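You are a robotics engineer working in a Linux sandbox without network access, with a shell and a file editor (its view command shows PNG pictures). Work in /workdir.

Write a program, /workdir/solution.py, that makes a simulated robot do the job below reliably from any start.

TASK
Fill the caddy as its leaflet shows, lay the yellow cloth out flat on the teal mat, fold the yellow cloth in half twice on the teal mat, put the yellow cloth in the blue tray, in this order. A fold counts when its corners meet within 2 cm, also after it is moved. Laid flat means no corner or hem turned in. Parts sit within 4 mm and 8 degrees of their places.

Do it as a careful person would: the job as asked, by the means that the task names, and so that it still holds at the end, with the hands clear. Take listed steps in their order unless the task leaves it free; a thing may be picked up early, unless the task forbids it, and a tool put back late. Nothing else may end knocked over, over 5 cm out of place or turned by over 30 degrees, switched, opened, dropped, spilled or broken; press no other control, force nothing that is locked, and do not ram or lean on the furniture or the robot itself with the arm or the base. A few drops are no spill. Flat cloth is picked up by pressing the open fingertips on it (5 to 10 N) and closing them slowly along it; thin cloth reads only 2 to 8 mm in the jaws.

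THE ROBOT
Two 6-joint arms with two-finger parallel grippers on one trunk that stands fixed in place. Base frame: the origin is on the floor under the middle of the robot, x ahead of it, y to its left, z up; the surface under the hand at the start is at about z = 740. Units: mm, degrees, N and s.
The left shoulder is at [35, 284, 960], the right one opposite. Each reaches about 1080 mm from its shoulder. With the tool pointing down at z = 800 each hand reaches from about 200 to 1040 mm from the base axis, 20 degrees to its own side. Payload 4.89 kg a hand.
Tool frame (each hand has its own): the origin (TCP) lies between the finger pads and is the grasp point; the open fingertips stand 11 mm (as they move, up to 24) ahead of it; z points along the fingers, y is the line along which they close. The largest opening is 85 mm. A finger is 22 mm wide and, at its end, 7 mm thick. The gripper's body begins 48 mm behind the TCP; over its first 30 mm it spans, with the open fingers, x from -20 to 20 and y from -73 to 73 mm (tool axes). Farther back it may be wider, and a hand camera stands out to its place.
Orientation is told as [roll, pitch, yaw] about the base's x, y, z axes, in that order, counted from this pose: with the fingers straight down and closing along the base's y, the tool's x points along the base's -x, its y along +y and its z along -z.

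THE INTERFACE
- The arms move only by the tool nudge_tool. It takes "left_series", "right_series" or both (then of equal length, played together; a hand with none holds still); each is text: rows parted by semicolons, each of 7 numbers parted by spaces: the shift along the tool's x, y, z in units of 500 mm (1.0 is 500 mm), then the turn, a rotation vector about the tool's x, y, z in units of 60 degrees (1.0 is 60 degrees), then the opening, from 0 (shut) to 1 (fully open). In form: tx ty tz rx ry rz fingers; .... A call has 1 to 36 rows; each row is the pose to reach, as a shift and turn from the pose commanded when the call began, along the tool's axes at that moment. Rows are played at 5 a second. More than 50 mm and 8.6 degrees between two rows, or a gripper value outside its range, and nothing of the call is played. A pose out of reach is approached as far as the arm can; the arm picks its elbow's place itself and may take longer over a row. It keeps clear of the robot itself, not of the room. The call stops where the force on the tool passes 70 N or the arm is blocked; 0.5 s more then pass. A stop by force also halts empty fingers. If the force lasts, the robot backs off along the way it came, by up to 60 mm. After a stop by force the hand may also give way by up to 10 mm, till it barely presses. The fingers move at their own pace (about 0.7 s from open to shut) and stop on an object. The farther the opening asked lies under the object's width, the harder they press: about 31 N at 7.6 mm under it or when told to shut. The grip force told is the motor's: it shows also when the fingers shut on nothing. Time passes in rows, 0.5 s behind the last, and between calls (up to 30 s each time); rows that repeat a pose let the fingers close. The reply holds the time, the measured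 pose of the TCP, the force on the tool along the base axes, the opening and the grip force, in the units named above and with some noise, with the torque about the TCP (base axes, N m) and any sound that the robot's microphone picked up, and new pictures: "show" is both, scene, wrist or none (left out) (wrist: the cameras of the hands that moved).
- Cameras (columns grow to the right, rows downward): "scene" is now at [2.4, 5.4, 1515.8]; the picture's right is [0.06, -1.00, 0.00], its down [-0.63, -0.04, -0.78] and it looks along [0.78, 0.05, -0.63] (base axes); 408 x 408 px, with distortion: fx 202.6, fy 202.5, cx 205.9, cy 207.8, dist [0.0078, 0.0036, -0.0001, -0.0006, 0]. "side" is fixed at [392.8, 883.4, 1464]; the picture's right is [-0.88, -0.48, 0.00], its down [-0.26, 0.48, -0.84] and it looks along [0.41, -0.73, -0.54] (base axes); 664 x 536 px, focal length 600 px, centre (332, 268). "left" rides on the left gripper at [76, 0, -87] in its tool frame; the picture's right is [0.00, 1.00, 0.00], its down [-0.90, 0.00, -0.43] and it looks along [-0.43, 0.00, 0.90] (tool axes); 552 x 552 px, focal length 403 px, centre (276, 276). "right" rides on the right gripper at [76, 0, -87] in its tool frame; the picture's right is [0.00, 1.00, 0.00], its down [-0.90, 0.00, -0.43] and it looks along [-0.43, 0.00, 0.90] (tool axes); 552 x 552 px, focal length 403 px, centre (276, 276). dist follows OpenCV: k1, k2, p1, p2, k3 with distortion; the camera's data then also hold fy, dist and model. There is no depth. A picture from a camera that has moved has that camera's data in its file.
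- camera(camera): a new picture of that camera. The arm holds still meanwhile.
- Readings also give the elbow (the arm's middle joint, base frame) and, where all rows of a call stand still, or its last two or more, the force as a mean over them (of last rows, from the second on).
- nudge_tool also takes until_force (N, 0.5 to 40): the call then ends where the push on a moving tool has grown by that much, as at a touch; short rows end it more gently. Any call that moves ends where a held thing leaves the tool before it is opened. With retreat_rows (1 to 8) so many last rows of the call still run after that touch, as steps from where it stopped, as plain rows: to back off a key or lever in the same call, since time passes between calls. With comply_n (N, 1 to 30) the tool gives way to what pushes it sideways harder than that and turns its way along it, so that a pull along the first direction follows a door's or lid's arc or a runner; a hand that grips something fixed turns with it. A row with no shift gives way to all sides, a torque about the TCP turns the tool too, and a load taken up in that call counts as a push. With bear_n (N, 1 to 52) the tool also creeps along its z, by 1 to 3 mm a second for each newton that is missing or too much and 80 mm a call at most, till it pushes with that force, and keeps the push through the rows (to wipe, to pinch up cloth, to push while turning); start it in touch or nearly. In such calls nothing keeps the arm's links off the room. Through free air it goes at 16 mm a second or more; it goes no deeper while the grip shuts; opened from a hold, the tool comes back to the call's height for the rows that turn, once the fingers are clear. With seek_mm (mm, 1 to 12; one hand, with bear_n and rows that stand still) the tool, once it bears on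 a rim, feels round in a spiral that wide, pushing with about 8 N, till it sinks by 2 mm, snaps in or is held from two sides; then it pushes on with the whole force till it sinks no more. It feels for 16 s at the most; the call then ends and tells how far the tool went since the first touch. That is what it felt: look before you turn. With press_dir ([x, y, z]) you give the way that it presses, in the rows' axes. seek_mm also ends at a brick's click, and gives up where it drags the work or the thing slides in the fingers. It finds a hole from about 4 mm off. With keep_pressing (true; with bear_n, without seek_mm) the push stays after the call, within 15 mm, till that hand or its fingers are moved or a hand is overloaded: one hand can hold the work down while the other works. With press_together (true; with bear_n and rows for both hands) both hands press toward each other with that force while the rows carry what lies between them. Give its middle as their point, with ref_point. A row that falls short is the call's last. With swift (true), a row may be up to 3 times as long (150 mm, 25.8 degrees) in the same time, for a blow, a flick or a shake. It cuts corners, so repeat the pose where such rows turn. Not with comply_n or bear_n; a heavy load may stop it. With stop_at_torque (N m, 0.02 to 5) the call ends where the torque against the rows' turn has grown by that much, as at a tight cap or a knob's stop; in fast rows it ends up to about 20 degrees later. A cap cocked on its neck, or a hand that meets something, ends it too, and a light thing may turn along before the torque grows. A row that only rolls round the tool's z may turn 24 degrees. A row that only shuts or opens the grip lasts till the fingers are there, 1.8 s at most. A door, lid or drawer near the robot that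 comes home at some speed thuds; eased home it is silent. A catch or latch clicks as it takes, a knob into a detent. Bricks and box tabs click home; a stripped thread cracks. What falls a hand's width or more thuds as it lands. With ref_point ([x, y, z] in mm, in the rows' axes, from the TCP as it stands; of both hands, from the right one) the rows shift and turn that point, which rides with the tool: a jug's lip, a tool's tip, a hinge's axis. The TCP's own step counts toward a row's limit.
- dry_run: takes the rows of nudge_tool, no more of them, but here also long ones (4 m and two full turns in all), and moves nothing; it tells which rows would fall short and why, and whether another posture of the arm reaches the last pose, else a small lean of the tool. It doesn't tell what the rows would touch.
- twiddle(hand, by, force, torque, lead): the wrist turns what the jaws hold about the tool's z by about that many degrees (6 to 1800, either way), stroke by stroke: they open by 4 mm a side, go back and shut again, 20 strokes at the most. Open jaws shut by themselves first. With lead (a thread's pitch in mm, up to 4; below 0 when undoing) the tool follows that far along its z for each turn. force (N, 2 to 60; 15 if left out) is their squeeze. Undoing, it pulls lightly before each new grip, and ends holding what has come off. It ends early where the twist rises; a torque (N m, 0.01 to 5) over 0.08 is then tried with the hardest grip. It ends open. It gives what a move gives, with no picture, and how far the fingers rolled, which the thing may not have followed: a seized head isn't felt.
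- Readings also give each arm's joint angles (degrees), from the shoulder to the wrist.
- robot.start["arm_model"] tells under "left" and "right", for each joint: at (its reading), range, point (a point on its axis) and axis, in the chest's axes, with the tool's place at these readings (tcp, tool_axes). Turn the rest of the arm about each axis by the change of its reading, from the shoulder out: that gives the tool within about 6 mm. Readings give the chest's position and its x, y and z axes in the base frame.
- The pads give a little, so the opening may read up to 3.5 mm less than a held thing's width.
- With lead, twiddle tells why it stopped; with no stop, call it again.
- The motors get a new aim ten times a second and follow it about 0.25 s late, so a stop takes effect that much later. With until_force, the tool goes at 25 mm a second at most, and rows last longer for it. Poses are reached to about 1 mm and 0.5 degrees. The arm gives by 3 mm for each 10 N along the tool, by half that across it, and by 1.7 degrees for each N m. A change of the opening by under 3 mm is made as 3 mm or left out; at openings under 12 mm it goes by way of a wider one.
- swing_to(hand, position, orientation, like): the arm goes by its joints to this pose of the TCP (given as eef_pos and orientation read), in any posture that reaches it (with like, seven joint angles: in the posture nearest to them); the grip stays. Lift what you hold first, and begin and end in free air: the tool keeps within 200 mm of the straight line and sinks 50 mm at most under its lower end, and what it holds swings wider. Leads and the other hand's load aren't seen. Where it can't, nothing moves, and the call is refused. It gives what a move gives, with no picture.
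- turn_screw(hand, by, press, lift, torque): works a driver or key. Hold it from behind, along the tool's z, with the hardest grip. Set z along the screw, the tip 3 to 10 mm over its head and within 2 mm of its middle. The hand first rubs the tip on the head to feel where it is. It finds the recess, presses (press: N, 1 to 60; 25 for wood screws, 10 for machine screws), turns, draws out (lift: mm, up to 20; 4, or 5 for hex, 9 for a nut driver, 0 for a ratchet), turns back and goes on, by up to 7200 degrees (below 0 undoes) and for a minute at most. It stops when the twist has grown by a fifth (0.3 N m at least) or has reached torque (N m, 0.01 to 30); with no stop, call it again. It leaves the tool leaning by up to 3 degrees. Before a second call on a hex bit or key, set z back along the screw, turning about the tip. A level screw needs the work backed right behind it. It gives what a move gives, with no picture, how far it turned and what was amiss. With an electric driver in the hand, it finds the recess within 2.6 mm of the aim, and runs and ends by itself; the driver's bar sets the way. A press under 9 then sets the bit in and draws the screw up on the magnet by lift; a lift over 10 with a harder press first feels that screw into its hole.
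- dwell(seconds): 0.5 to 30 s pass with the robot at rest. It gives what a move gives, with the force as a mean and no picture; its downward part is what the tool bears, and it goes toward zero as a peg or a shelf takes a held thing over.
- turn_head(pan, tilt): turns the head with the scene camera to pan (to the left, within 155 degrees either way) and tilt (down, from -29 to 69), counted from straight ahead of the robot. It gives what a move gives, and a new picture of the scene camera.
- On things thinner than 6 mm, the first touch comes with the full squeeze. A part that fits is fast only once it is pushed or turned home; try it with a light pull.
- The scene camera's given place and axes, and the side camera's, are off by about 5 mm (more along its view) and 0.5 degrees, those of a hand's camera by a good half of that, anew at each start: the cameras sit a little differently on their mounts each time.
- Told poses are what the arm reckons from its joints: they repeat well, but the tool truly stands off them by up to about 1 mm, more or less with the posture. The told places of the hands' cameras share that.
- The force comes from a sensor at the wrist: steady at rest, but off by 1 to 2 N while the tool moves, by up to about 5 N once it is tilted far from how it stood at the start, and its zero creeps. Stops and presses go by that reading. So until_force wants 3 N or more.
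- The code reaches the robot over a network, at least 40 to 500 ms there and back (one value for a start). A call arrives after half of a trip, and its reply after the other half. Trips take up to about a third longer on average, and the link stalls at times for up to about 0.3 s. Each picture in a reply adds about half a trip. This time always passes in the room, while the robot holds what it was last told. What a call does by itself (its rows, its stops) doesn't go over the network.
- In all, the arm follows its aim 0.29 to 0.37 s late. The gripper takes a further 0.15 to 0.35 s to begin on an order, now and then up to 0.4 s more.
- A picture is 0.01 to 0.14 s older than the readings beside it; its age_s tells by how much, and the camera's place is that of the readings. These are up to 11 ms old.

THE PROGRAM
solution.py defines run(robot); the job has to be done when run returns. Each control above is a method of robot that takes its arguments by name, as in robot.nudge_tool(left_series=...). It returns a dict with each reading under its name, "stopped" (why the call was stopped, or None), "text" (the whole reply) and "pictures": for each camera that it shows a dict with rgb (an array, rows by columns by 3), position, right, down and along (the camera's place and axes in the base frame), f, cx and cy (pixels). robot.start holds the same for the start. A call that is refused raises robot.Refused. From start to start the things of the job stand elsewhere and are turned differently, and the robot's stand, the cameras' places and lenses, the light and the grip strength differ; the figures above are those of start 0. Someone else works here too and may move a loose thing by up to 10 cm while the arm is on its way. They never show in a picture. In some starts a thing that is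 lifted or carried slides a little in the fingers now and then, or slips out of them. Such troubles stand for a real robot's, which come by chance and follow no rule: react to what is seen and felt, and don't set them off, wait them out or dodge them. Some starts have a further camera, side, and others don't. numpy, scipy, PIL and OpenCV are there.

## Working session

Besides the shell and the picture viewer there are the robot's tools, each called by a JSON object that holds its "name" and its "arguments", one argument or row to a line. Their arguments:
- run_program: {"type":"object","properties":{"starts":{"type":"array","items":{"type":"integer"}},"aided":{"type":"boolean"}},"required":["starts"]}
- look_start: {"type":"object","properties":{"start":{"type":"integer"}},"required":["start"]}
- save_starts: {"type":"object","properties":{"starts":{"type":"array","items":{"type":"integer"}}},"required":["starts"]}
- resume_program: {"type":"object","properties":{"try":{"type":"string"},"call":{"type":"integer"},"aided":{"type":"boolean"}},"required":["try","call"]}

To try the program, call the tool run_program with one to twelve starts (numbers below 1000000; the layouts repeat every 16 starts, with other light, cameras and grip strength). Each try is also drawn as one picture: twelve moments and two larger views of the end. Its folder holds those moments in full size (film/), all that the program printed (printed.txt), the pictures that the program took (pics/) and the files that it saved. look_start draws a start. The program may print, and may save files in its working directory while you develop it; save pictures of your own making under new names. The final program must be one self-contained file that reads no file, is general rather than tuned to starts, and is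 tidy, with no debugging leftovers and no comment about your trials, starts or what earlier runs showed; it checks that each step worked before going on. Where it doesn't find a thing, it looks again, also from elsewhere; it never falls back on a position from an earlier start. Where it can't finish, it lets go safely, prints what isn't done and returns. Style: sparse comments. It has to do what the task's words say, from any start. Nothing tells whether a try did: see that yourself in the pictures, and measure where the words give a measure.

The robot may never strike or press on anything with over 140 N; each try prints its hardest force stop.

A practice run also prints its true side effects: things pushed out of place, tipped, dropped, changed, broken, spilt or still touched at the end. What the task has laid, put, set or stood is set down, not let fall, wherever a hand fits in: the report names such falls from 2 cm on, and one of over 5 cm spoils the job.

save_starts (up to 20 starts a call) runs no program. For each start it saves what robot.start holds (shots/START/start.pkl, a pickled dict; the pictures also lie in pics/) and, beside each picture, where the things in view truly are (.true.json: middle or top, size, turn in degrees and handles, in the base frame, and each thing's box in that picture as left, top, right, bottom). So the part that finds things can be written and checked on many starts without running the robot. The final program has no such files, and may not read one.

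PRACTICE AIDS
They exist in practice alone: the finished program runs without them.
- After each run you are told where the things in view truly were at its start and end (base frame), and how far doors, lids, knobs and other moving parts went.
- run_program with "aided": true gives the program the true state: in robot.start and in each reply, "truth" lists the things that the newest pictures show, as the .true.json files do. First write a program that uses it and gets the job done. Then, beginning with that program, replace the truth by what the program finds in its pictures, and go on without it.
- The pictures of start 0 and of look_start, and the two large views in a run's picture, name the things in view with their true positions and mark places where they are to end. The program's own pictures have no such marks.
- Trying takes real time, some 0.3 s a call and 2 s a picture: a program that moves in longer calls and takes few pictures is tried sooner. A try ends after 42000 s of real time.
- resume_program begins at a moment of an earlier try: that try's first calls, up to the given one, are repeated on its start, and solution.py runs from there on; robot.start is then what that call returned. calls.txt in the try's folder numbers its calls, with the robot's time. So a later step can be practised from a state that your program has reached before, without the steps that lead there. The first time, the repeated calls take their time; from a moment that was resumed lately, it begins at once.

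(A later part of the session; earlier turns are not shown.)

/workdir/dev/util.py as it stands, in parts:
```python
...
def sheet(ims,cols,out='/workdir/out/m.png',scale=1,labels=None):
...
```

{"name": "run_program", "arguments": {
  "starts": [56,57,58,59,60,61,62,63,64,65,66,67]
}}

```text
start 56: the program ran to its end; ended at 743 s after 331 calls; force stops 0; side effects: none; picture: runs/057_start56/film.png
truly, at the start (base frame, mm): pouring caddy middle [869.0, 429.0, 762.0], turned 25.0 degrees; three-well mould middle [798.0, 189.0, 750.0], turned 57.0 degrees; pink silicone cup middle [678.0, 8.0, 773.0], turned -138.0 degrees; pink mica pot middle [901.0, 15.0, 762.0], turned -165.0 degrees; pink stirring rod middle [659.0, 371.0, 800.0], turned -9.0 degrees; white silicone cup middle [646.0, 181.0, 773.0], turned 12.0 degrees; white mica pot middle [792.0, 15.0, 762.0], turned 128.0 degrees; white stirring rod middle [667.0, 426.0, 800.0], turned -9.0 degrees; yellow cloth middle [955.0, -251.0, 757.0], its own corners [[892.0, -263.0, 741.0], [957.0, -366.0, 741.0], [973.0, -349.0, 762.0], [1005.0, -122.0, 742.0]], 31% lying open; teal mat top [820.0, 50.0, 742.0], turned -90.0 degrees; pour tray top [730.0, -285.0, 744.0], turned -90.0 degrees; blue tray middle [730.0, -285.0, 751.0], turned -90.0 degrees; rod block middle [663.0, 398.0, 757.0], turned -99.0 degrees
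truly, at the end (base frame, mm): pouring caddy middle [869.0, 429.0, 762.0], turned 25.0 degrees; three-well mould middle [890.0, 387.0, 760.0], turned 25.0 degrees; pink silicone cup middle [781.0, 434.0, 783.0], turned -102.0 degrees; pink mica pot middle [811.0, 350.0, 772.0], turned -140.0 degrees; pink stirring rod middle [826.0, 464.0, 807.0], turned -33.0 degrees; white silicone cup middle [922.0, 501.0, 783.0], turned 38.0 degrees; white mica pot middle [967.0, 423.0, 772.0], turned 154.0 degrees; white stirring rod middle [869.0, 485.0, 807.0], turned -84.0 degrees; yellow cloth middle [725.0, -294.0, 747.0], its own corners [[799.0, -361.0, 746.0], [793.0, -366.0, 746.0], [791.0, -369.0, 746.0], [796.0, -363.0, 747.0]], 26% lying open; teal mat top [820.0, 50.0, 742.0], turned -90.0 degrees; pour tray top [730.0, -285.0, 744.0], turned -90.0 degrees; rod block middle [663.0, 398.0, 757.0], turned -99.0 degrees; blue tray middle [730.0, -285.0, 751.0], turned -90.0 degrees

start 57: the program ran to its end; ended at 870 s after 355 calls; force stops 0; side effects: none; picture: runs/057_start57/film.png
truly, at the start (base frame, mm): pouring caddy middle [871.0, 410.0, 762.0], turned 151.0 degrees; three-well mould middle [885.0, -43.0, 750.0], turned -154.0 degrees; pink silicone cup middle [823.0, 49.0, 773.0], turned -89.0 degrees; pink mica pot middle [836.0, 208.0, 762.0], turned -71.0 degrees; pink stirring rod middle [677.0, 318.0, 800.0], turned 17.0 degrees; white silicone cup middle [763.0, -40.0, 773.0], turned -80.0 degrees; white mica pot middle [896.0, 91.0, 762.0], turned 126.0 degrees; white stirring rod middle [661.0, 372.0, 800.0], turned 17.0 degrees; yellow cloth middle [960.0, -227.0, 759.0], its own corners [[908.0, -252.0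, 744.0], [992.0, -316.0, 742.0], [963.0, -274.0, 775.0], [976.0, -96.0, 741.0]], 27% lying open; teal mat top [820.0, 100.0, 742.0], turned -90.0 degrees; pour tray top [730.0, -235.0, 744.0], turned -90.0 degrees; blue tray middle [730.0, -235.0, 751.0], turned -90.0 degrees; rod block middle [669.0, 345.0, 757.0], turned -73.0 degrees
truly, at the end (base frame, mm): pouring caddy middle [871.0, 410.0, 762.0], turned 151.0 degrees; three-well mould middle [893.0, 452.0, 760.0], turned 151.0 degrees; pink silicone cup middle [919.0, 336.0, 783.0], turned -76.0 degrees; pink mica pot middle [969.0, 410.0, 772.0], turned -60.0 degrees; pink stirring rod middle [868.0, 355.0, 807.0], turned 27.0 degrees; white silicone cup middle [782.0, 411.0, 783.0], turned -47.0 degrees; white mica pot middle [818.0, 493.0, 772.0], turned 137.0 degrees; white stirring rod middle [826.0, 378.0, 807.0], turned 38.0 degrees; yellow cloth middle [726.0, -238.0, 747.0], its own corners [[801.0, -308.0, 745.0], [796.0, -310.0, 745.0], [788.0, -314.0, 745.0], [799.0, -297.0, 749.0]], 26% lying open; teal mat top [820.0, 100.0, 742.0], turned -90.0 degrees; pour tray top [730.0, -235.0, 744.0], turned -90.0 degrees; rod block middle [670.0, 345.0, 757.0], turned -74.0 degrees; blue tray middle [730.0, -235.0, 751.0], turned -90.0 degrees

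start 58: the program ran to its end; ended at 851 s after 373 calls; force stops 0; side effects: none; picture: runs/057_start58/film.png
truly, at the start (base frame, mm): pouring caddy middle [911.0, 379.0, 762.0], turned -98.0 degrees; three-well mould middle [624.0, -85.0, 750.0], turned -128.0 degrees; pink silicone cup middle [897.0, -70.0, 773.0], turned -158.0 degrees; pink mica pot middle [830.0, 149.0, 762.0], turned 12.0 degrees; pink stirring rod middle [684.0, 283.0, 800.0], turned 15.0 degrees; white silicone cup middle [740.0, -137.0, 773.0], turned -103.0 degrees; white mica pot middle [758.0, -47.0, 762.0], turned -63.0 degrees; white stirring rod middle [669.0, 338.0, 800.0], turned 15.0 degrees; yellow cloth middle [938.0, -380.0, 765.0], its own corners [[866.0, -401.0, 742.0], [942.0, -492.0, 746.0], [889.0, -453.0, 769.0], [926.0, -274.0, 741.0]], 21% lying open; teal mat top [820.0, 0.0, 742.0], turned -90.0 degrees; pour tray top [730.0, -335.0, 744.0], turned -90.0 degrees; blue tray middle [730.0, -335.0, 751.0], turned -90.0 degrees; rod block middle [676.0, 311.0, 757.0], turned -75.0 degrees
truly, at the end (base frame, mm): pouring caddy middle [911.0, 379.0, 762.0], turned -98.0 degrees; three-well mould middle [865.0, 386.0, 760.0], turned -98.0 degrees; pink silicone cup middle [964.0, 450.0, 783.0], turned -87.0 degrees; pink mica pot middle [876.0, 470.0, 772.0], turned 74.0 degrees; pink stirring rod middle [964.0, 397.0, 807.0], turned 157.0 degrees; white silicone cup middle [943.0, 296.0, 783.0], turned -44.0 degrees; white mica pot middle [853.0, 300.0, 772.0], turned 43.0 degrees; white stirring rod middle [958.0, 349.0, 807.0], turned 137.0 degrees; yellow cloth middle [735.0, -331.0, 747.0], its own corners [[810.0, -265.0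, 745.0], [804.0, -262.0, 757.0], [799.0, -255.0, 746.0], [807.0, -260.0, 745.0]], 26% lying open; teal mat top [820.0, 0.0, 742.0], turned -90.0 degrees; pour tray top [730.0, -335.0, 744.0], turned -90.0 degrees; rod block middle [676.0, 311.0, 757.0], turned -75.0 degrees; blue tray middle [730.0, -335.0, 751.0], turned -90.0 degrees

start 59: the program ran to its end; ended at 812 s after 347 calls; force stops 0; side effects: none; picture: runs/057_start59/film.png
truly, at the start (base frame, mm): pouring caddy middle [874.0, 144.0, 762.0], turned 143.0 degrees; three-well mould middle [943.0, -182.0, 750.0], turned -42.0 degrees; pink silicone cup middle [784.0, -338.0, 773.0], turned 67.0 degrees; pink mica pot middle [784.0, -256.0, 762.0], turned 27.0 degrees; pink stirring rod middle [630.0, 22.0, 800.0], turned -5.0 degrees; white silicone cup middle [872.0, -64.0, 773.0], turned 111.0 degrees; white mica pot middle [771.0, -146.0, 762.0], turned 103.0 degrees; white stirring rod middle [635.0, 78.0, 800.0], turned -5.0 degrees; yellow cloth middle [1008.0, -530.0, 767.0], its own corners [[928.0, -543.0, 749.0], [989.0, -647.0, 748.0], [1004.0, -607.0, 780.0], [997.0, -400.0, 741.0]], 21% lying open; teal mat top [820.0, -200.0, 742.0], turned -90.0 degrees; pour tray top [730.0, -535.0, 744.0], turned -90.0 degrees; rod block middle [633.0, 50.0, 757.0], turned -95.0 degrees; blue tray middle [730.0, -535.0, 751.0], turned -90.0 degrees
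truly, at the end (base frame, mm): pouring caddy middle [874.0, 144.0, 762.0], turned 143.0 degrees; three-well mould middle [902.0, 182.0, 760.0], turned 144.0 degrees; pink silicone cup middle [911.0, 63.0, 783.0], turned 91.0 degrees; pink mica pot middle [970.0, 130.0, 772.0], turned 60.0 degrees; pink stirring rod middle [862.0, 90.0, 807.0], turned 18.0 degrees; white silicone cup middle [785.0, 157.0, 783.0], turned 124.0 degrees; white mica pot middle [832.0, 233.0, 772.0], turned 127.0 degrees; white stirring rod middle [825.0, 118.0, 807.0], turned 28.0 degrees; yellow cloth middle [728.0, -539.0, 749.0], its own corners [[809.0, -477.0, 745.0], [811.0, -478.0, 745.0], [806.0, -475.0, 746.0], [789.0, -502.0, 744.0]], 26% lying open; teal mat top [820.0, -200.0, 742.0], turned -90.0 degrees; pour tray top [730.0, -535.0, 744.0], turned -90.0 degrees; blue tray middle [730.0, -535.0, 751.0], turned -90.0 degrees; rod block middle [633.0, 50.0, 757.0], turned -95.0 degrees

start 60: the program ran to its end; ended at 846 s after 334 calls; force stops 0; side effects: none; picture: runs/057_start60/film.png
truly, at the start (base frame, mm): pouring caddy middle [889.0, 602.0, 762.0], turned 113.0 degrees; three-well mould middle [864.0, 256.0, 750.0], turned 130.0 degrees; pink silicone cup middle [755.0, 335.0, 773.0], turned -108.0 degrees; pink mica pot middle [757.0, 64.0, 762.0], turned 136.0 degrees; pink stirring rod middle [675.0, 451.0, 800.0], turned -3.0 degrees; white silicone cup middle [638.0, 193.0, 773.0], turned 22.0 degrees; white mica pot middle [764.0, 219.0, 762.0], turned 32.0 degrees; white stirring rod middle [678.0, 507.0, 800.0], turned -3.0 degrees; yellow cloth middle [1006.0, -96.0, 763.0], its own corners [[933.0, -108.0, 741.0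], [1002.0, -208.0, 748.0], [972.0, -177.0, 767.0], [1030.0, 46.0, 745.0]], 23% lying open; teal mat top [820.0, 200.0, 742.0], turned -90.0 degrees; pour tray top [730.0, -135.0, 744.0], turned -90.0 degrees; blue tray middle [730.0, -135.0, 751.0], turned -90.0 degrees; rod block middle [676.0, 479.0, 757.0], turned -93.0 degrees
truly, at the end (base frame, mm): pouring caddy middle [889.0, 602.0, 762.0], turned 113.0 degrees; three-well mould middle [932.0, 621.0, 760.0], turned 113.0 degrees; pink silicone cup middle [880.0, 514.0, 783.0], turned -125.0 degrees; pink mica pot middle [966.0, 542.0, 772.0], turned 129.0 degrees; pink stirring rod middle [852.0, 561.0, 807.0], turned -10.0 degrees; white silicone cup middle [820.0, 657.0, 783.0], turned 94.0 degrees; white mica pot middle [898.0, 700.0, 772.0], turned 125.0 degrees; white stirring rod middle [833.0, 605.0, 807.0], turned -19.0 degrees; yellow cloth middle [732.0, -136.0, 746.0], its own corners [[798.0, -209.0, 745.0], [806.0, -204.0, 745.0], [808.0, -205.0, 746.0], [803.0, -202.0, 750.0]], 26% lying open; teal mat top [820.0, 200.0, 742.0], turned -90.0 degrees; pour tray top [730.0, -135.0, 744.0], turned -90.0 degrees; rod block middle [676.0, 479.0, 757.0], turned -93.0 degrees; blue tray middle [730.0, -135.0, 751.0], turned -90.0 degrees

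start 61: the program ran to its end; ended at 194 s after 86 calls; force stops 0; side effects: none; picture: runs/057_start61/film.png
truly, at the start (base frame, mm): pouring caddy middle [886.0, 447.0, 762.0], turned -160.0 degrees; three-well mould middle [793.0, -15.0, 750.0], turned 20.0 degrees; pink silicone cup middle [831.0, 171.0, 773.0], turned 139.0 degrees; pink mica pot middle [658.0, 106.0, 762.0], turned -159.0 degrees; pink stirring rod middle [658.0, 333.0, 800.0], turned 21.0 degrees; white silicone cup middle [937.0, 131.0, 773.0], turned -99.0 degrees; white mica pot middle [703.0, 209.0, 762.0], turned -118.0 degrees; white stirring rod middle [637.0, 385.0, 800.0], turned 21.0 degrees; yellow cloth middle [985.0, -227.0, 764.0], its own corners [[918.0, -233.0, 741.0], [997.0, -319.0, 745.0], [968.0, -317.0, 741.0], [972.0, -110.0, 741.0]], 20% lying open; teal mat top [820.0, 100.0, 742.0], turned -90.0 degrees; pour tray top [730.0, -235.0, 744.0], turned -90.0 degrees; rod block middle [648.0, 359.0, 757.0], turned -69.0 degrees; blue tray middle [730.0, -235.0, 751.0], turned -90.0 degrees
truly, at the end (base frame, mm): pouring caddy middle [886.0, 447.0, 762.0], turned -160.0 degrees; three-well mould middle [870.0, 491.0, 760.0], turned -160.0 degrees; pink silicone cup middle [831.0, 171.0, 773.0], turned 140.0 degrees; pink mica pot middle [952.0, 521.0, 772.0], turned -119.0 degrees; pink stirring rod middle [658.0, 333.0, 800.0], turned 21.0 degrees; white silicone cup middle [842.0, 221.0, 767.0], turned -144.0 degrees; white mica pot middle [790.0, 463.0, 772.0], turned -98.0 degrees; white stirring rod middle [637.0, 385.0, 800.0], turned 21.0 degrees; yellow cloth middle [985.0, -227.0, 764.0], its own corners [[918.0, -233.0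, 741.0], [997.0, -319.0, 745.0], [968.0, -317.0, 741.0], [972.0, -110.0, 741.0]], 20% lying open; teal mat top [820.0, 100.0, 742.0], turned -90.0 degrees; pour tray top [730.0, -235.0, 744.0], turned -90.0 degrees; rod block middle [648.0, 359.0, 757.0], turned -69.0 degrees; blue tray middle [730.0, -235.0, 751.0], turned -90.0 degrees
Stopped: the white cup has fallen where it cannot be taken. Not done: the white cup is not in the caddy; the pink cup is not in the caddy; the white rod is not in the caddy; the pink rod is not in the caddy; the cloth is not laid flat; it is not folded once; it is not folded twice; it is not in the tray

start 62: the program ran to its end; ended at 808 s after 348 calls; force stops 0; side effects: none; picture: runs/057_start62/film.png
truly, at the start (base frame, mm): pouring caddy middle [852.0, 527.0, 762.0], turned -167.0 degrees; three-well mould middle [892.0, 170.0, 750.0], turned 21.0 degrees; pink silicone cup middle [903.0, 333.0, 773.0], turned 5.0 degrees; pink mica pot middle [736.0, 61.0, 762.0], turned -141.0 degrees; pink stirring rod middle [666.0, 520.0, 800.0], turned -9.0 degrees; white silicone cup middle [732.0, 235.0, 773.0], turned -31.0 degrees; white mica pot middle [846.0, 250.0, 762.0], turned 179.0 degrees; white stirring rod middle [674.0, 576.0, 800.0], turned -9.0 degrees; yellow cloth middle [996.0, -112.0, 762.0], its own corners [[936.0, -151.0, 743.0], [1026.0, -217.0, 753.0], [964.0, -186.0, 774.0], [970.0, 19.0, 748.0]], 21% lying open; teal mat top [820.0, 200.0, 742.0], turned -90.0 degrees; pour tray top [730.0, -135.0, 744.0], turned -90.0 degrees; blue tray middle [730.0, -135.0, 751.0], turned -90.0 degrees; rod block middle [670.0, 548.0, 757.0], turned -99.0 degrees
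truly, at the end (base frame, mm): pouring caddy middle [852.0, 527.0, 762.0], turned -167.0 degrees; three-well mould middle [842.0, 573.0, 760.0], turned -167.0 degrees; pink silicone cup middle [938.0, 504.0, 783.0], turned 17.0 degrees; pink mica pot middle [925.0, 592.0, 772.0], turned -97.0 degrees; pink stirring rod middle [886.0, 483.0, 807.0], turned 24.0 degrees; white silicone cup middle [786.0, 469.0, 783.0], turned -13.0 degrees; white mica pot middle [758.0, 554.0, 772.0], turned -128.0 degrees; white stirring rod middle [839.0, 473.0, 807.0], turned 34.0 degrees; yellow cloth middle [730.0, -141.0, 747.0], its own corners [[794.0, -216.0, 747.0], [794.0, -214.0, 745.0], [798.0, -214.0, 746.0], [802.0, -211.0, 747.0]], 26% lying open; teal mat top [820.0, 200.0, 742.0], turned -90.0 degrees; pour tray top [730.0, -135.0, 744.0], turned -90.0 degrees; rod block middle [670.0, 548.0, 757.0], turned -99.0 degrees; blue tray middle [730.0, -135.0, 751.0], turned -90.0 degrees

start 63: the program ran to its end; ended at 901 s after 390 calls; force stops 0; side effects: none; picture: runs/057_start63/film.png
truly, at the start (base frame, mm): pouring caddy middle [871.0, 593.0, 762.0], turned -161.0 degrees; three-well mould middle [952.0, 239.0, 750.0], turned -116.0 degrees; pink silicone cup middle [835.0, 294.0, 773.0], turned -148.0 degrees; pink mica pot middle [855.0, 54.0, 762.0], turned 171.0 degrees; pink stirring rod middle [637.0, 447.0, 800.0], turned 10.0 degrees; white silicone cup middle [746.0, 198.0, 773.0], turned -65.0 degrees; white mica pot middle [663.0, 286.0, 762.0], turned 60.0 degrees; white stirring rod middle [627.0, 502.0, 800.0], turned 10.0 degrees; yellow cloth middle [981.0, -69.0, 762.0], its own corners [[916.0, -93.0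, 746.0], [994.0, -179.0, 744.0], [926.0, -133.0, 783.0], [1003.0, 41.0, 743.0]], 21% lying open; teal mat top [820.0, 200.0, 742.0], turned -90.0 degrees; pour tray top [730.0, -135.0, 744.0], turned -90.0 degrees; blue tray middle [730.0, -135.0, 751.0], turned -90.0 degrees; rod block middle [632.0, 475.0, 757.0], turned -80.0 degrees
truly, at the end (base frame, mm): pouring caddy middle [871.0, 593.0, 762.0], turned -161.0 degrees; three-well mould middle [856.0, 637.0, 760.0], turned -161.0 degrees; pink silicone cup middle [958.0, 579.0, 783.0], turned -129.0 degrees; pink mica pot middle [936.0, 666.0, 772.0], turned -161.0 degrees; pink stirring rod middle [909.0, 554.0, 807.0], turned 49.0 degrees; white silicone cup middle [811.0, 527.0, 783.0], turned -36.0 degrees; white mica pot middle [774.0, 609.0, 772.0], turned 89.0 degrees; white stirring rod middle [865.0, 538.0, 807.0], turned 69.0 degrees; yellow cloth middle [727.0, -136.0, 747.0], its own corners [[802.0, -200.0, 746.0], [797.0, -209.0, 747.0], [794.0, -211.0, 745.0], [800.0, -201.0, 747.0]], 27% lying open; teal mat top [820.0, 200.0, 742.0], turned -90.0 degrees; pour tray top [730.0, -135.0, 744.0], turned -90.0 degrees; rod block middle [632.0, 475.0, 757.0], turned -80.0 degrees; blue tray middle [730.0, -135.0, 751.0], turned -90.0 degrees

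start 64: the program ran to its end; ended at 988 s after 438 calls; force stops 0; side effects: none; picture: runs/057_start64/film.png
truly, at the start (base frame, mm): pouring caddy middle [871.0, 415.0, 762.0], turned 125.0 degrees; three-well mould middle [823.0, -18.0, 750.0], turned 68.0 degrees; pink silicone cup middle [654.0, -118.0, 773.0], turned -98.0 degrees; pink mica pot middle [838.0, 134.0, 762.0], turned 105.0 degrees; pink stirring rod middle [633.0, 283.0, 800.0], turned 4.0 degrees; white silicone cup middle [962.0, 85.0, 773.0], turned 92.0 degrees; white mica pot middle [765.0, 91.0, 762.0], turned -23.0 degrees; white stirring rod middle [629.0, 339.0, 800.0], turned 4.0 degrees; yellow cloth middle [979.0, -329.0, 760.0], its own corners [[910.0, -360.0, 743.0], [994.0, -433.0, 750.0], [1000.0, -312.0, 784.0], [946.0, -191.0, 741.0]], 27% lying open; teal mat top [820.0, 0.0, 742.0], turned -90.0 degrees; pour tray top [730.0, -335.0, 744.0], turned -90.0 degrees; blue tray middle [730.0, -335.0, 751.0], turned -90.0 degrees; rod block middle [631.0, 311.0, 757.0], turned -86.0 degrees
truly, at the end (base frame, mm): pouring caddy middle [871.0, 415.0, 762.0], turned 125.0 degrees; three-well mould middle [909.0, 442.0, 760.0], turned 125.0 degrees; pink silicone cup middle [881.0, 327.0, 783.0], turned -73.0 degrees; pink mica pot middle [959.0, 373.0, 772.0], turned 90.0 degrees; pink stirring rod middle [844.0, 367.0, 807.0], turned 9.0 degrees; white silicone cup middle [792.0, 456.0, 783.0], turned 78.0 degrees; white mica pot middle [860.0, 513.0, 772.0], turned -28.0 degrees; white stirring rod middle [816.0, 407.0, 807.0], turned -1.0 degrees; yellow cloth middle [726.0, -333.0, 746.0], its own corners [[793.0, -261.0, 748.0],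 [800.0, -268.0, 746.0], [798.0, -263.0, 746.0], [793.0, -262.0, 745.0]], 25% lying open; teal mat top [820.0, 0.0, 742.0], turned -90.0 degrees; pour tray top [730.0, -335.0, 744.0], turned -90.0 degrees; rod block middle [631.0, 311.0, 757.0], turned -86.0 degrees; blue tray middle [730.0, -335.0, 751.0], turned -90.0 degrees

start 65: the program ran to its end; ended at 897 s after 369 calls; force stops 0; side effects: none; picture: runs/057_start65/film.png
truly, at the start (base frame, mm): pouring caddy middle [867.0, 452.0, 762.0], turned -172.0 degrees; three-well mould middle [768.0, 32.0, 750.0], turned -7.0 degrees; pink silicone cup middle [750.0, 111.0, 773.0], turned 74.0 degrees; pink mica pot middle [704.0, -55.0, 762.0], turned 145.0 degrees; pink stirring rod middle [663.0, 392.0, 800.0], turned -19.0 degrees; white silicone cup middle [860.0, 281.0, 773.0], turned 78.0 degrees; white mica pot middle [760.0, 190.0, 762.0], turned -24.0 degrees; white stirring rod middle [681.0, 445.0, 800.0], turned -19.0 degrees; yellow cloth middle [964.0, -273.0, 759.0], its own corners [[906.0, -261.0, 741.0], [949.0, -367.0, 741.0], [938.0, -366.0, 764.0], [1051.0, -158.0, 741.0]], 28% lying open; teal mat top [820.0, 100.0, 742.0], turned -90.0 degrees; pour tray top [730.0, -235.0, 744.0], turned -90.0 degrees; rod block middle [672.0, 418.0, 757.0], turned -109.0 degrees; blue tray middle [730.0, -235.0, 751.0], turned -90.0 degrees
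truly, at the end (base frame, mm): pouring caddy middle [867.0, 452.0, 762.0], turned -172.0 degrees; three-well mould middle [860.0, 498.0, 760.0], turned -172.0 degrees; pink silicone cup middle [950.0, 421.0, 783.0], turned 92.0 degrees; pink mica pot middle [945.0, 510.0, 772.0], turned -167.0 degrees; pink stirring rod middle [897.0, 405.0, 807.0], turned 19.0 degrees; white silicone cup middle [795.0, 400.0, 783.0], turned 86.0 degrees; white mica pot middle [775.0, 486.0, 772.0], turned 34.0 degrees; white stirring rod middle [849.0, 399.0, 807.0], turned 28.0 degrees; yellow cloth middle [728.0, -237.0, 746.0], its own corners [[797.0, -309.0, 747.0], [798.0, -304.0, 745.0], [803.0, -303.0, 745.0], [802.0, -304.0, 746.0]], 27% lying open; teal mat top [820.0, 100.0, 742.0], turned -90.0 degrees; pour tray top [730.0, -235.0, 744.0], turned -90.0 degrees; rod block middle [672.0, 418.0, 757.0], turned -109.0 degrees; blue tray middle [730.0, -235.0, 751.0], turned -90.0 degrees

start 66: the program ran to its end; ended at 732 s after 320 calls; force stops 0; side effects: none; picture: runs/057_start66/film.png
truly, at the start (base frame, mm): pouring caddy middle [872.0, 392.0, 762.0], turned -68.0 degrees; three-well mould middle [881.0, 78.0, 750.0], turned -19.0 degrees; pink silicone cup middle [729.0, 196.0, 773.0], turned -57.0 degrees; pink mica pot middle [854.0, -30.0, 762.0], turned -94.0 degrees; pink stirring rod middle [669.0, 284.0, 800.0], turned -21.0 degrees; white silicone cup middle [700.0, -109.0, 773.0], turned -5.0 degrees; white mica pot middle [870.0, 175.0, 762.0], turned -87.0 degrees; white stirring rod middle [689.0, 337.0, 800.0], turned -21.0 degrees; yellow cloth middle [958.0, -337.0, 766.0], its own corners [[901.0, -353.0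, 746.0], [967.0, -440.0, 749.0], [917.0, -349.0, 783.0], [956.0, -204.0, 741.0]], 22% lying open; teal mat top [820.0, 0.0, 742.0], turned -90.0 degrees; pour tray top [730.0, -335.0, 744.0], turned -90.0 degrees; rod block middle [679.0, 311.0, 757.0], turned -111.0 degrees; blue tray middle [730.0, -335.0, 751.0], turned -90.0 degrees; caddy leaflet middle [1135.0, 338.0, 873.0], turned -88.0 degrees
truly, at the end (base frame, mm): pouring caddy middle [872.0, 392.0, 762.0], turned -68.0 degrees; three-well mould middle [829.0, 375.0, 760.0], turned -68.0 degrees; pink silicone cup middle [881.0, 480.0, 783.0], turned -70.0 degrees; pink mica pot middle [797.0, 454.0, 772.0], turned -113.0 degrees; pink stirring rod middle [909.0, 433.0, 807.0], turned -130.0 degrees; white silicone cup middle [940.0, 335.0, 783.0], turned -3.0 degrees; white mica pot middle [860.0, 295.0, 772.0], turned -116.0 degrees; white stirring rod middle [927.0, 388.0, 807.0], turned -170.0 degrees; yellow cloth middle [732.0, -339.0, 747.0], its own corners [[806.0, -405.0, 746.0], [804.0, -410.0, 746.0], [800.0, -413.0, 745.0], [804.0, -404.0, 749.0]], 27% lying open; teal mat top [820.0, 0.0, 742.0], turned -90.0 degrees; pour tray top [730.0, -335.0, 744.0], turned -90.0 degrees; rod block middle [679.0, 311.0, 757.0], turned -111.0 degrees; blue tray middle [730.0, -335.0, 751.0], turned -90.0 degrees

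start 67: the program ran to its end; ended at 911 s after 398 calls; force stops 0; side effects: none; picture: runs/057_start67/film.png
truly, at the start (base frame, mm): pouring caddy middle [857.0, 603.0, 762.0], turned 168.0 degrees; three-well mould middle [876.0, 88.0, 750.0], turned -162.0 degrees; pink silicone cup middle [886.0, 303.0, 773.0], turned 136.0 degrees; pink mica pot middle [726.0, 116.0, 762.0], turned -56.0 degrees; pink stirring rod middle [634.0, 433.0, 800.0], turned -1.0 degrees; white silicone cup middle [675.0, 349.0, 773.0], turned -83.0 degrees; white mica pot middle [735.0, 225.0, 762.0], turned 131.0 degrees; white stirring rod middle [635.0, 489.0, 800.0], turned -1.0 degrees; yellow cloth middle [959.0, -214.0, 761.0], its own corners [[880.0, -217.0, 741.0], [910.0, -323.0, 752.0], [971.0, -279.0, 795.0], [999.0, -83.0, 741.0]], 30% lying open; teal mat top [820.0, 150.0, 742.0], turned -90.0 degrees; pour tray top [730.0, -185.0, 744.0], turned -90.0 degrees; rod block middle [634.0, 461.0, 757.0], turned -91.0 degrees; blue tray middle [730.0, -185.0, 751.0], turned -90.0 degrees
truly, at the end (base frame, mm): pouring caddy middle [857.0, 603.0, 762.0], turned 168.0 degrees; three-well mould middle [867.0, 650.0, 760.0], turned 168.0 degrees; pink silicone cup middle [924.0, 546.0, 783.0], turned 154.0 degrees; pink mica pot middle [951.0, 632.0, 772.0], turned 81.0 degrees; pink stirring rod middle [870.0, 549.0, 807.0], turned 17.0 degrees; white silicone cup middle [771.0, 579.0, 783.0], turned -62.0 degrees; white mica pot middle [782.0, 667.0, 772.0], turned 159.0 degrees; white stirring rod middle [823.0, 559.0, 807.0], turned 8.0 degrees; yellow cloth middle [729.0, -190.0, 746.0], its own corners [[800.0, -260.0, 747.0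], [799.0, -258.0, 745.0], [804.0, -256.0, 746.0], [805.0, -256.0, 747.0]], 26% lying open; teal mat top [820.0, 150.0, 742.0], turned -90.0 degrees; pour tray top [730.0, -185.0, 744.0], turned -90.0 degrees; rod block middle [635.0, 461.0, 757.0], turned -91.0 degrees; blue tray middle [730.0, -185.0, 751.0], turned -90.0 degrees
```

```bash
cd /workdir; for s in 59 57 58; do echo "== $s"; grep -n "" runs/057_start$s/log.txt | sed -n '/FLAT/,$p' | grep -v 'swept\|pressed' | cut -d: -f2- | cut -c1-210; done; echo == 61; tail -32 runs/057_start61/log.txt | cut -c1-200
```

```text
== 59
[250 578s 1527r] @FLAT | ?
[254 590s 1550r] @@slid [-106.9 -0.4] -0.55 None [([-222.7, 118.7, -0.3], [1.9, 0.8, 5.1]), ([-222.1, -91.6, -1.8], [1.2, 0 , 6.7])] | 
[258 596s 1562r] @hem [23 21.5] [[-264, 163], [-264, -137]] | ?
[260 602s 1566r] @@under [[-243.5, 143.1], [-243.5, -117.2]] | 
[261 604s 1571r] @@scooped | 
[265 610s 1592r] @@clamped [1.7, 1.7] | 
[269 624s 1656r] @lower left ([-5.2, -2.4], [-173.2, 162.7], (0.97)) | ?
[270 624s 1657r] @lower right ([-4.3, 6.7], [-172.3, -128.4], (1.0)) | ?
[272 630s 1695r] @@placed | 
[277 637s 1709r] @see 0.48 True [297 147.2] [292 144 297 142] [(88, 1, (1.0)), (91, 1, (1.0)), (89, 2, (1.0)), (91, 2, (1.0))] | ?
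[277 637s 1709r] @FOLD1 | ?
[282 654s 1756r] @@slid [-5.4 5.6] 89.87 None [([-212.4, 15.2, -3.9], [0.3, 0.8, 6.7]), ([-1.4, 15.5, -4.3], [-0.5, -1.3, 5.8])] | 
[286 660s 1768r] @hem [22.7 27.2] [[-262, 97], [-268, -62]] | ?
[288 667s 1772r] @@under [[-243.5, 76.5], [-243.5, -42.4]] | 
[289 670s 1779r] @@scooped | 
[293 676s 1812r] @@clamped [2.1, 2.1] | 
[297 688s 1892r] @lower left ([6.2, -15.4], [-169.8, 79 ], (1.0)) | ?
[298 688s 1895r] @lower right ([16.6, -8 ], [-159.4, -72.5], (1.0)) | ?
[300 696s 1941r] @@placed | 
[305 704s 1961r] @see 0.24 True [150.3 146.1] [140 146 151 145] [(91, 4, (0.9)), (80, 3, (1.0)), (88, 1, (1.0)), (88, 3, (1.0))] | ?
[305 704s 1961r] @FOLD2 | ?
[312 727s 2050r] @@slid [0 0] 180 None [([-94.4, 8.6, -7.4], [0.2, 0.3, 6.5])] | 
[315 731s 2059r] @hem [-71.8] [[-167, 82], [-163, -69]] | ?
[319 743s 2096r] @@slid [-102.5 -2.5] -1.57 None [([-174.1, 6.7, -7.1], [1.7, 1 , 5.6])] | 
[322 749s 2106r] @hem [28] [[-268, 76], [-268, -69]] | ?
[324 755s 2110r] @@under [[-243.5, 4.8]] | 
[325 757s 2117r] @@scooped | 
[326 759s 2133r] @@clamped [7.6] | 
[330 766s 2155r] @hem [28.9] [[-267, 76], [-268, -68]] | ?
[332 772s 2159r] @@under [[-243.5, -21.8]] | 
[333 774s 2166r] @@scooped | 
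[334 776s 2177r] @@clamped [2.7] | 
[338 785s 2248r] @tray [0.2 -1 0 -0.2 0 0 ] (1.0, 0.35) | ?
[346 807s 2343r] @find 2 0.24 | ?
[346 807s 2343r] @TRAY [145.4 149.9] | ?
[347 812s 2346r] DONE | 
== 57
[266 637s 1611r] @FLAT | ?
[270 650s 1635r] @@slid [-104.6 -0.1] -0.07 None [([-221.6, 90.3, -1.7], [1.9, -0.5, 5.6]), ([-221.8, -119.9, -1.7], [1.3, 0 , 4.3])] | 
[274 656s 1646r] @hem [23.7 23.3] [[-263, 136], [-264, -166]] | ?
[276 663s 1650r] @@under [[-243.5, 116.1], [-243.5, -146.3]] | 
[277 666s 1656r] @@scooped | 
[281 672s 1680r] @@clamped [1.5, 1.5] | 
[285 686s 1762r] @lower left ([-19.4, -5.3], [-187.4, 131 ], (1.0)) | ?
[286 686s 1767r] @lower right ([-11.5, 4.5], [-179.5, -161.7], (1.0)) | ?
[288 694s 1811r] @@placed | 
[293 701s 1830r] @see 0.49 True [298.3 148 ] [292 145 299 144] [(85, 2, (1.0)), (92, 2, (1.0)), (89, 2, (1.0)), (95, 0, (1.0))] | ?
[293 701s 1830r] @FOLD1 | ?
[298 720s 1884r] @@slid [4.4 -7.8] -91.56 None [([-212.2, -15.3, -4.7], [1.2, -1.6, 7.1]), ([-0.6, -14.4, -3.8], [-1.6, 1.6, 8.4])] | 
[302 727s 1898r] @hem [25.6 25 ] [[-266, 60], [-265, -97]] | ?
[304 734s 1903r] @@under [[-243.5, 40 ], [-243.5, -76.9]] | 
[305 737s 1910r] @@scooped | 
[309 743s 1943r] @@clamped [1.9, 1.9] | 
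[313 757s 2030r] @lower left ([2.1, 3.5], [-173.9, 67 ], (0.99)) | ?
[314 757s 2034r] @lower right ([2.5, 10.4], [-173.5, -82.9], (1.0)) | ?
[316 764s 2075r] @@placed | 
[321 773s 2094r] @see 0.24 True [150.4 146.4] [145 145 152 146] [(86, 4, (0.9)), (85, 3, (1.0)), (88, 4, (0.9)), (86, 2, (1.0))] | ?
[321 773s 2094r] @FOLD2 | ?
[328 798s 2172r] @@slid [0 0] 180 None [([-100.7, -8.9, -7 ], [0.4, -0.2, 7 ])] | 
[331 803s 2182r] @hem [-61] [[-176, 67], [-180, -83]] | ?
[335 815s 2227r] @@slid [-89.7 2.3] 1.39 None [([-174 , -7.2, -6.8], [1.6, -0.1, 5.1])] | 
[338 822s 2240r] @hem [28] [[-269, 64], [-266, -83]] | ?
[340 828s 2244r] @@under [[-243.5, -8.9]] | 
[341 830s 2251r] @@scooped | 
[342 832s 2264r] @@clamped [3.3] | 
[346 841s 2338r] @tray [0.6 -0.8 0 -0.2 0 0 ] (1.0, 0.45) | ?
[354 865s 2426r] @find 2 0.24 | ?
[354 865s 2426r] @TRAY [150.6 150.6] | ?
[355 870s 2428r] DONE | 
== 58
[284 637s 1599r] @FLAT | ?
[288 649s 1623r] @@slid [-105.1 -1 ] -1.43 None [([-222.2, 105 , -1.6], [1.4, -0.1, 6.6]), ([-222.3, -103.5, -1.5], [1.2, 0.3, 5.6])] | 
[292 655s 1634r] @hem [23.8 23.3] [[-265, 151], [-264, -150]] | ?
[294 661s 1638r] @@under [[-244.5, 131 ], [-244.5, -130.4]] | 
[295 663s 1643r] @@scooped | 
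[299 669s 1666r] @@clamped [1.6, 1.6] | 
[303 682s 1738r] @lower left ([2.6, -8.7], [-165.4, 142.1], (1.0)) | ?
[304 682s 1741r] @lower right ([5.2, 3 ], [-162.8, -147.7], (1.0)) | ?
[306 688s 1780r] @@placed | 
[311 695s 1794r] @see 0.5 True [298.2 150.4] [292 143 297 149] [(92, 2, (1.0)), (92, 2, (1.0)), (91, 1, (1.0)), (87, 3, (1.0))] | ?
[311 695s 1794r] @FOLD1 | ?
[316 712s 1838r] @@slid [-18.1 8.4] 89.10 None [([-214 , 0.3, -5.2], [0.5, 1.7, 7.4]), ([-2.1, 0.3, -4.1], [0 , -1.1, 4.8])] | 
[320 718s 1849r] @hem [24 25.7] [[-264, 83], [-266, -75]] | ?
[322 725s 1854r] @@under [[-244.5, 62.9], [-244.5, -55.4]] | 
[323 727s 1861r] @@scooped | 
[327 733s 1888r] @@clamped [2.0, 2.0] | 
[331 746s 1961r] @lower left ([21 , 0.5], [-155 , 79.6], (0.93)) | ?
[332 746s 1964r] @lower right ([8 , 8.1], [-168, -71], (0.94)) | ?
[334 753s 2007r] @@placed | 
[339 761s 2025r] @see 0.25 True [151.7 149.9] [150 146 143 145] [(95, 3, (1.0)), (92, 2, (1.0)), (92, 1, (1.0)), (90, 4, (0.3))] | ?
[339 761s 2025r] @FOLD2 | ?
[346 783s 2082r] @@slid [0 0] 180 None [([-90.2, -0.7, -6.7], [-0.3, 0.3, 6 ])] | 
[349 788s 2089r] @hem [-71.3] [[-164, 78], [-173, -68]] | ?
[353 799s 2121r] @@slid [-100.2 5.6] 3.46 None [([-174.6, 4.9, -7 ], [2 , -0.6, 6 ])] | 
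[356 805s 2131r] @hem [28.8] [[-268, 78], [-270, -68]] | ?
[358 811s 2135r] @@under [[-244.5, 6.1]] | 
[359 813s 2142r] @@scooped | 
[360 815s 2155r] @@clamped [2.9] | 
[364 824s 2217r] @tray [0.9 -0.7 0 -0.4 0 0 ] (1.0, 0.4) | ?
[372 846s 2297r] @find 2 0.25 | ?
[372 846s 2297r] @TRAY [151.1 148.3] | ?
[373 850s 2299r] DONE | 
== 61
[68 154s 139r] confirm True [0.2 0.5 0 0 ] | 
[68 154s 139r] bring white cup left True 9 350 370 [937.4 130.8 741.8 0 ] | 
[70 158s 142r] seen [1.3 0.2 0 0 ] | 
[73 166s 148r] gripped 43.2 13.5 None | 
[74 168s 150r] lifted 42.9 13.0 None | 
[75 170s 152r] stopped stopped in row 7 (left hand): the held thing left the tool; the commanded pose is now the measured one | 
[75 170s 152r] LOST [893.4 235.4 785.7 -2.1 -0.5 -0.2] | 
[77 172s 156r] fallen ((1.20), [844.3, 220 , 741.8, 160.3, 0 , 0 ]) | 
[77 172s 156r] found white cup True [844.3 220 741.8 160.3] | 
[79 175s 159r] fallen (0.0, None) | 
[81 180s 162r] fallen (0.0, None) | 
[83 185s 167r] fallen (0.0, None) | 
[85 188s 170r] fallen ((1.12), [844.5, 219.4, 741.8, 161.9, 0 , 0 ]) | 
[85 188s 170r] found white cup True [844.5 219.4 741.8 161.9] | 
[85 188s 170r] Traceback (most recent call last):
 File "solution.py", line 2103, in run
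 filler.run(bench.survey())
 ~~~~~~~~~~^^^^^^^^^^^^^^^^
 File "solution.py", line 2202, in _filled
 _fill(self, views); save_state(b); note("FILLED")
 ~~~~~^^^^^^^^^^^^^
 File "solution.py", line 956, in run
 self.stand_up(fallen)
 ~~~~~~~~~~~~~^^^^^^^^
 File "solution.py", line 1178, in stand_up
 hand, grasp, lying, goal, yaw = upright or self.plan_lying(part)
 ~~~~~~~~~~~~~~~^^^^^^
 File "solution.py", line 1135, in plan_lying
 raise Trouble(f"the {part.name} has fallen where it cannot be taken")
<run_path>.Trouble: the white cup has fallen where it cannot be taken
 | 
[86 194s 173r] DONE | 
```

```bash
cd /workdir && ls runs/057_start59 runs/057_start59/pics | tr '\n' ' '; cat dev/util.py; cat src/f_outline.py
```

```text
runs/057_start59: calls.txt film film.png log.txt o_0140.jpg o_0142.jpg o_0157.jpg o_0165.jpg o_0173.jpg o_0189.jpg o_0197.jpg o_0205.jpg o_0218.jpg o_0225.jpg o_0225b.jpg o_0233.jpg o_0233b.jpg o_0250.jpg o_0258.jpg o_0258b.jpg o_0269.jpg o_0270.jpg o_0277.jpg o_0286.jpg o_0286b.jpg o_0297.jpg o_0298.jpg o_0305.jpg o_0315.jpg o_0315b.jpg o_0322.jpg o_0322b.jpg o_0330.jpg o_0330b.jpg o_0346.jpg pics printed.txt solution.py state.pkl truth.jsonl  runs/057_start59/pics: 000_left.json 000_left.png 000_right.json 000_right.png 000_scene.json 000_scene.png 000_side.json 000_side.png 004_left.json 004_left.png 006_left.json 006_left.png 009_left.json 009_left.png 011_left.json 011_left.png 015_left.json 015_left.png 019_right.json 019_right.png 022_right.json 022_right.png 026_right.json 026_right.png 029_right.json 029_right.png 031_right.json 031_right.png 035_left.json 035_left.png 039_right.json 039_right.png 048_right.json 048_right.png 059_left.json 059_left.png 067_left.json 067_left.png 073_left.json 073_left.png 075_left.json 075_left.png 083_left.json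 083_left.png 089_left.json 089_left.png 091_left.json 091_left.png 099_left.json 099_left.png 104_left.json 104_left.png 107_left.json 107_left.png 114_left.json 114_left.png 119_left.json 119_left.png 123_right.json 123_right.png 130_right.json 130_right.png 136_right.json 136_right.png 140_left.json 140_left.png 147_left.json 147_left.png 152_left.json 152_left.png 154_left.json 154_left.png 161_left.json 161_left.png 167_left.json 167_left.png 170_right.json 170_right.png 173_right.json 173_right.png 175_right.json 175_right.png 192_left.json 192_left.png 201_left.json 201_left.png 210_left.json 210_left.png 228_right.json 228_right.png 237_right.json 237_right.png 245_right.json 245_right.png 260_left.json 260_left.png 266_left.json 266_left.png 267_right.json 267_right.png 275_left.json 275_left.png 276_right.json 276_right.png 293_left.json 293_left.png 294_right.json 294_right.png 302_left.json 302_left.png 303_right.json 303_right.png 315_left.json 315_left.png 316_right.json 316_right.png 322_left.json 322_left.png 323_right.json 323_right.png 332_left.json 332_left.png 333_right.json 333_right.png 344_left.json 344_left.png 345_right.json 345_right.png 352_left.json 352_left.png 353_right.json 353_right.png 363_right.json 363_right.png 371_right.json 371_right.png 379_right.json 379_right.png 388_right.json 388_right.png 394_right.json 394_right.png 396_right.json 396_right.png import json,glob,numpy as np,cv2
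from PIL import Image
def pic(path):
    d=json.load(open(path[:-4]+'.json')); d={k:(np.array(v,float) if isinstance(v,list) else v) for k,v in d.items()}
    d['rgb']=np.array(Image.open(path).convert('RGB')); return d
def truth(s):
    T={}
    for f in glob.glob(f'/workdir/shots/{s}/pics/*.true.json'):
        for t in json.load(open(f))['things']: T[t['name']]=t
    return T
def sheet(ims,cols,out='/workdir/out/m.png',scale=1,labels=None):
    ims=[np.array(Image.open(i).convert('RGB')) if isinstance(i,str) else i for i in ims]
    ims=[np.dstack([i]*3) if i.ndim==2 else i for i in ims]
    ims=[cv2.resize(np.ascontiguousarray(i).astype(np.uint8),None,fx=scale,fy=scale,interpolation=cv2.INTER_AREA if scale<1 else cv2.INTER_CUBIC) for i in ims]
    h=max(i.shape[0] for i in ims);w=max(i.shape[1] for i in ims)
    S=np.zeros((h*((len(ims)-1)//cols+1),w*cols,3),np.uint8)
    for k,i in enumerate(ims):
        if labels: cv2.putText(i,str(labels[k]),(4,16),0,.5,(255,0,0),2)
        S[k//cols*h:k//cols*h+i.shape[0],k%cols*w:k%cols*w+i.shape[1]]=i
    Image.fromarray(S).save(out)
def load():
    ns={}
    for f in sorted(glob.glob('/workdir/src/[a-z]_*.py')): exec(compile(open(f).read(),f,'exec'),ns)
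    return ns
def draw(view,pts,im=None,col=(0,255,0),k=1):
    if im is None: im=cv2.resize(view.rgb.astype(np.uint8),None,fx=k,fy=k,interpolation=cv2.INTER_CUBIC)
    for u,v in view.project(pts):
        if abs(u)<1e4 and abs(v)<1e4: cv2.circle(im,(int(((u+.5)*k-.5)*16),int(((v+.5)*k-.5)*16)),16,col,-1,cv2.LINE_AA,4)
    return im

# ---------------------------------------------------------------- seeing the cloth

CLOTH_SIDE = 295.0
THICKNESS = {1: 1.0, 2: 3.0, 4: 7.0}


class Corner:
    """A corner of an anticlockwise outline, with the straight edges that leave it forward and backward."""

    def __init__(self, points, k):
        self.edges, self.runs, middles = [], [], []
        for way in (1, -1):
            line = points[(k + way * np.arange(5, 150)) % len(points)]
            middle = line[:35].mean(0)
            edge = np.linalg.svd(line[:35] - middle)[2][0]
            edge *= np.sign(edge @ (line[34] - line[0]))
            astray = np.abs((line - middle) @ left_of(edge)) > 3 + 0.1 * np.arange(len(line))
            self.edges.append(edge), middles.append(middle), self.runs.append(5 + np.argmax(np.r_[astray, True]))
        self.angle = (heading(self.edges[1]) - heading(self.edges[0])) % 360
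        self.out = heading(-self.edges[0] - self.edges[1])
        along = np.linalg.lstsq(np.c_[self.edges[0], -self.edges[1]], middles[1] - middles[0], rcond=None)[0]
        meeting = middles[0] + along[0] * self.edges[0]
        self.blunt = float(np.linalg.norm(points - meeting, axis=1).min())
        self.tip = meeting if self.blunt < 6 else points[k]
        # How much it looks like one of the cloth's own corners, lying flat.
        self.merit = (ramp(abs(self.angle - 86), 48, 10) * ramp(self.blunt, 14, 3)
                      * (0.3 + 0.7 * ramp(min(self.runs), 20, 70)))


class Outline:
    """The cloth's outline at the height of the table, in the mat's axes, from one or more pictures."""

    def __init__(self, bench, views, about, thickness=1.0):
        origin = np.rint(about) - 330
        ground = origin + np.stack(np.meshgrid(np.arange(660.0), np.arange(660.0)), -1)
        places = placed(np.dstack([ground, np.full(ground.shape[:2], MAT_HEIGHT + thickness)]), bench.mat)
        on_mat = np.abs(ground).max(-1) < MAT_SIDE / 2 - 6
        cloth, seen = np.ones_like(on_mat), np.zeros_like(on_mat)
        for view in views:
            pixels = view.project(places)
            yellow, teal, black = (view.sample(view.colour(name), pixels) for name in ("yellow", "teal", "black"))
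            open_mat, hidden = (cv2.dilate(m, np.ones((7, 7))) > 0.5 for m in (np.maximum(yellow, teal), black))
            known = (view.sample(view.clear, pixels) > 0.9) & np.where(on_mat, open_mat, ~hidden | (yellow > 0.5))
            cloth &= (yellow > 0.5) | ~known
            seen |= known
        mask = cv2.morphologyEx((cloth & seen).astype(np.uint8), cv2.MORPH_OPEN, np.ones((2, 2)))
        contours = cv2.findContours(mask, cv2.RETR_EXTERNAL, cv2.CHAIN_APPROX_NONE)[0]
        self.share = max(map(cv2.contourArea, contours), default=0.0) / CLOTH_SIDE ** 2
        self.corners, self.found = [], self.share > 0.03
        if not self.found:
            return
        contour = max(contours, key=cv2.contourArea)
        contour = contour[::int(np.sign(cv2.contourArea(contour, True))), 0].astype(float)
        contour = ndimage.gaussian_filter1d(contour, 1.5, axis=0, mode="wrap")
        lengths = np.r_[0, np.cumsum(np.linalg.norm(np.diff(contour, axis=0), axis=1))]
        cells = np.column_stack([np.interp(np.arange(lengths[-1]), lengths, c) for c in contour.T])
        self.points = cells + origin - 0.5
        inside = cv2.drawContours(0 * mask, [cells.astype(np.int32)], 0, 1, -1)
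        self.origin, self.depths = origin, cv2.distanceTransform(inside, cv2.DIST_L2, 5)
        self.middle = origin + np.argwhere(inside)[:, ::-1].mean(0)
        self.cut = ndimage.minimum_filter(seen, 7)[tuple(cells[:, ::-1].astype(int).T)] == 0
        self.whole = self.cut.sum() < 8
        ahead, back = (np.roll(self.points, k, 0) - self.points for k in (-16, 16))
        angles = np.degrees(np.arctan2(back[:, 1], back[:, 0]) - np.arctan2(ahead[:, 1], ahead[:, 0])) % 360
        peaks = (angles == ndimage.minimum_filter1d(angles, 31, mode="wrap")) & (angles < 140)
        peaks &= ~ndimage.maximum_filter1d(self.cut, 45, mode="wrap")
        self.corners = [Corner(self.points, k) for k in np.flatnonzero(peaks)]

    def depth(self, xy):
        """How far these places lie inside the outline."""
        return ndimage.map_coordinates(self.depths, (xy - self.origin).T[::-1], order=0).T

    def corner_near(self, xy, within):
        near = [corner for corner in self.corners if norm(corner.tip - xy) < within]
        return max(near, key=lambda corner: corner.merit - 0.01 * norm(corner.tip - xy), default=None)

    def box(self):
        """The tightest rectangle's corners: near left, near right, far right, far left."""
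        box = cv2.boxPoints(cv2.minAreaRect(self.points.astype(np.float32))).astype(float)
        return np.array(sorted(box, key=lambda p: (heading(p - box.mean(0)) - 90) % 360))

    def tip_near(self, xy):
        corner = self.corner_near(xy, 30)
        return corner.tip if corner else self.points[np.argmin(np.linalg.norm(self.points - xy, axis=1))]

    def quad(self):
        """The four corners in the order of box."""
        return np.array([self.tip_near(xy) for xy in self.box()])

    def nearest_at(self, y):
        """How near to the robot the cloth comes at this y, over a finger's width."""
        strips = [self.points[np.abs(self.points[:, 1] - y - aside) < 1.5, 0] for aside in (-8, 0, 8)]
        return float(np.mean([x.min() if len(x) else np.inf for x in strips]))

    def open_hem(self):
        """Whether the side toward the robot looks like a whole hem with both its corners."""
        left, right = (self.corner_near(xy, 60) for xy in self.box()[:2])
        return bool(self.share > 0.68 and left and right and min(left.merit, right.merit) > 0.2
                    and 235 < norm(left.tip - right.tip) < 310 and abs(heading(left.tip - right.tip) - 90) < 35)

    def flat(self, lenience=0):
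        corners = [self.corner_near(xy, 30) for xy in self.box()]
        return (self.share > 0.94 - 0.01 * lenience and sides_of(self.quad()).min() > CLOTH_SIDE - 11 - 3 * lenience
                and sides_of(self.box()).min() > CLOTH_SIDE - 6 - lenience
                and all(c and c.blunt < 5 + lenience and abs(c.angle - 90) < 22 + 3 * lenience for c in corners))


def sides_of(quad):
    return np.linalg.norm(quad - np.roll(quad, -1, 0), axis=1)
```

```bash
cd /workdir && PYTHONPATH=dev python3 - <<'E'
from util import *
r='runs/057_start59/'
sheet([r+f for f in('o_0305.jpg','o_0315.jpg','o_0322.jpg','o_0330.jpg','o_0346.jpg')]+[r+'pics/'+f for f in ('371_right.png','379_right.png','394_right.png','396_right.png')],3,scale=.85)
E
```

```text
Traceback (most recent call last):
  File "<stdin>", line 1, in <module>
  File "/workdir/dev/util.py", line 1, in <module>
    import json,glob,numpy as np,cv2
ModuleNotFoundError: No module named 'cv2'
```

View /workdir/out/m.png

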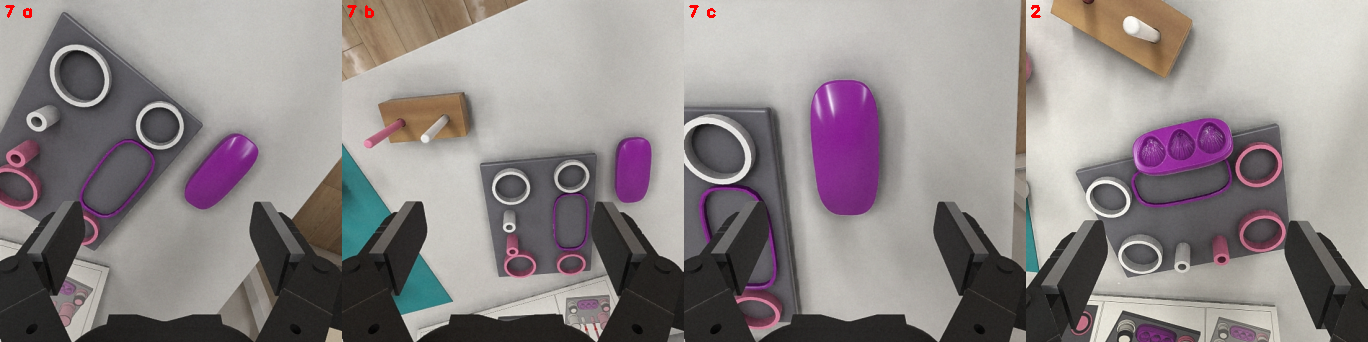

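```bash
cd /workdir/dev && python3 - <<'E'
from util import *
r='/workdir/runs/057_start59/'
sheet([r+f for f in('o_0305.jpg','o_0315.jpg','o_0322.jpg','o_0330.jpg','o_0346.jpg')]+[r+'pics/'+f for f in ('371_right.png','379_right.png','394_right.png','396_right.png')],3,scale=.85)
E
```

```text
(no output)
```

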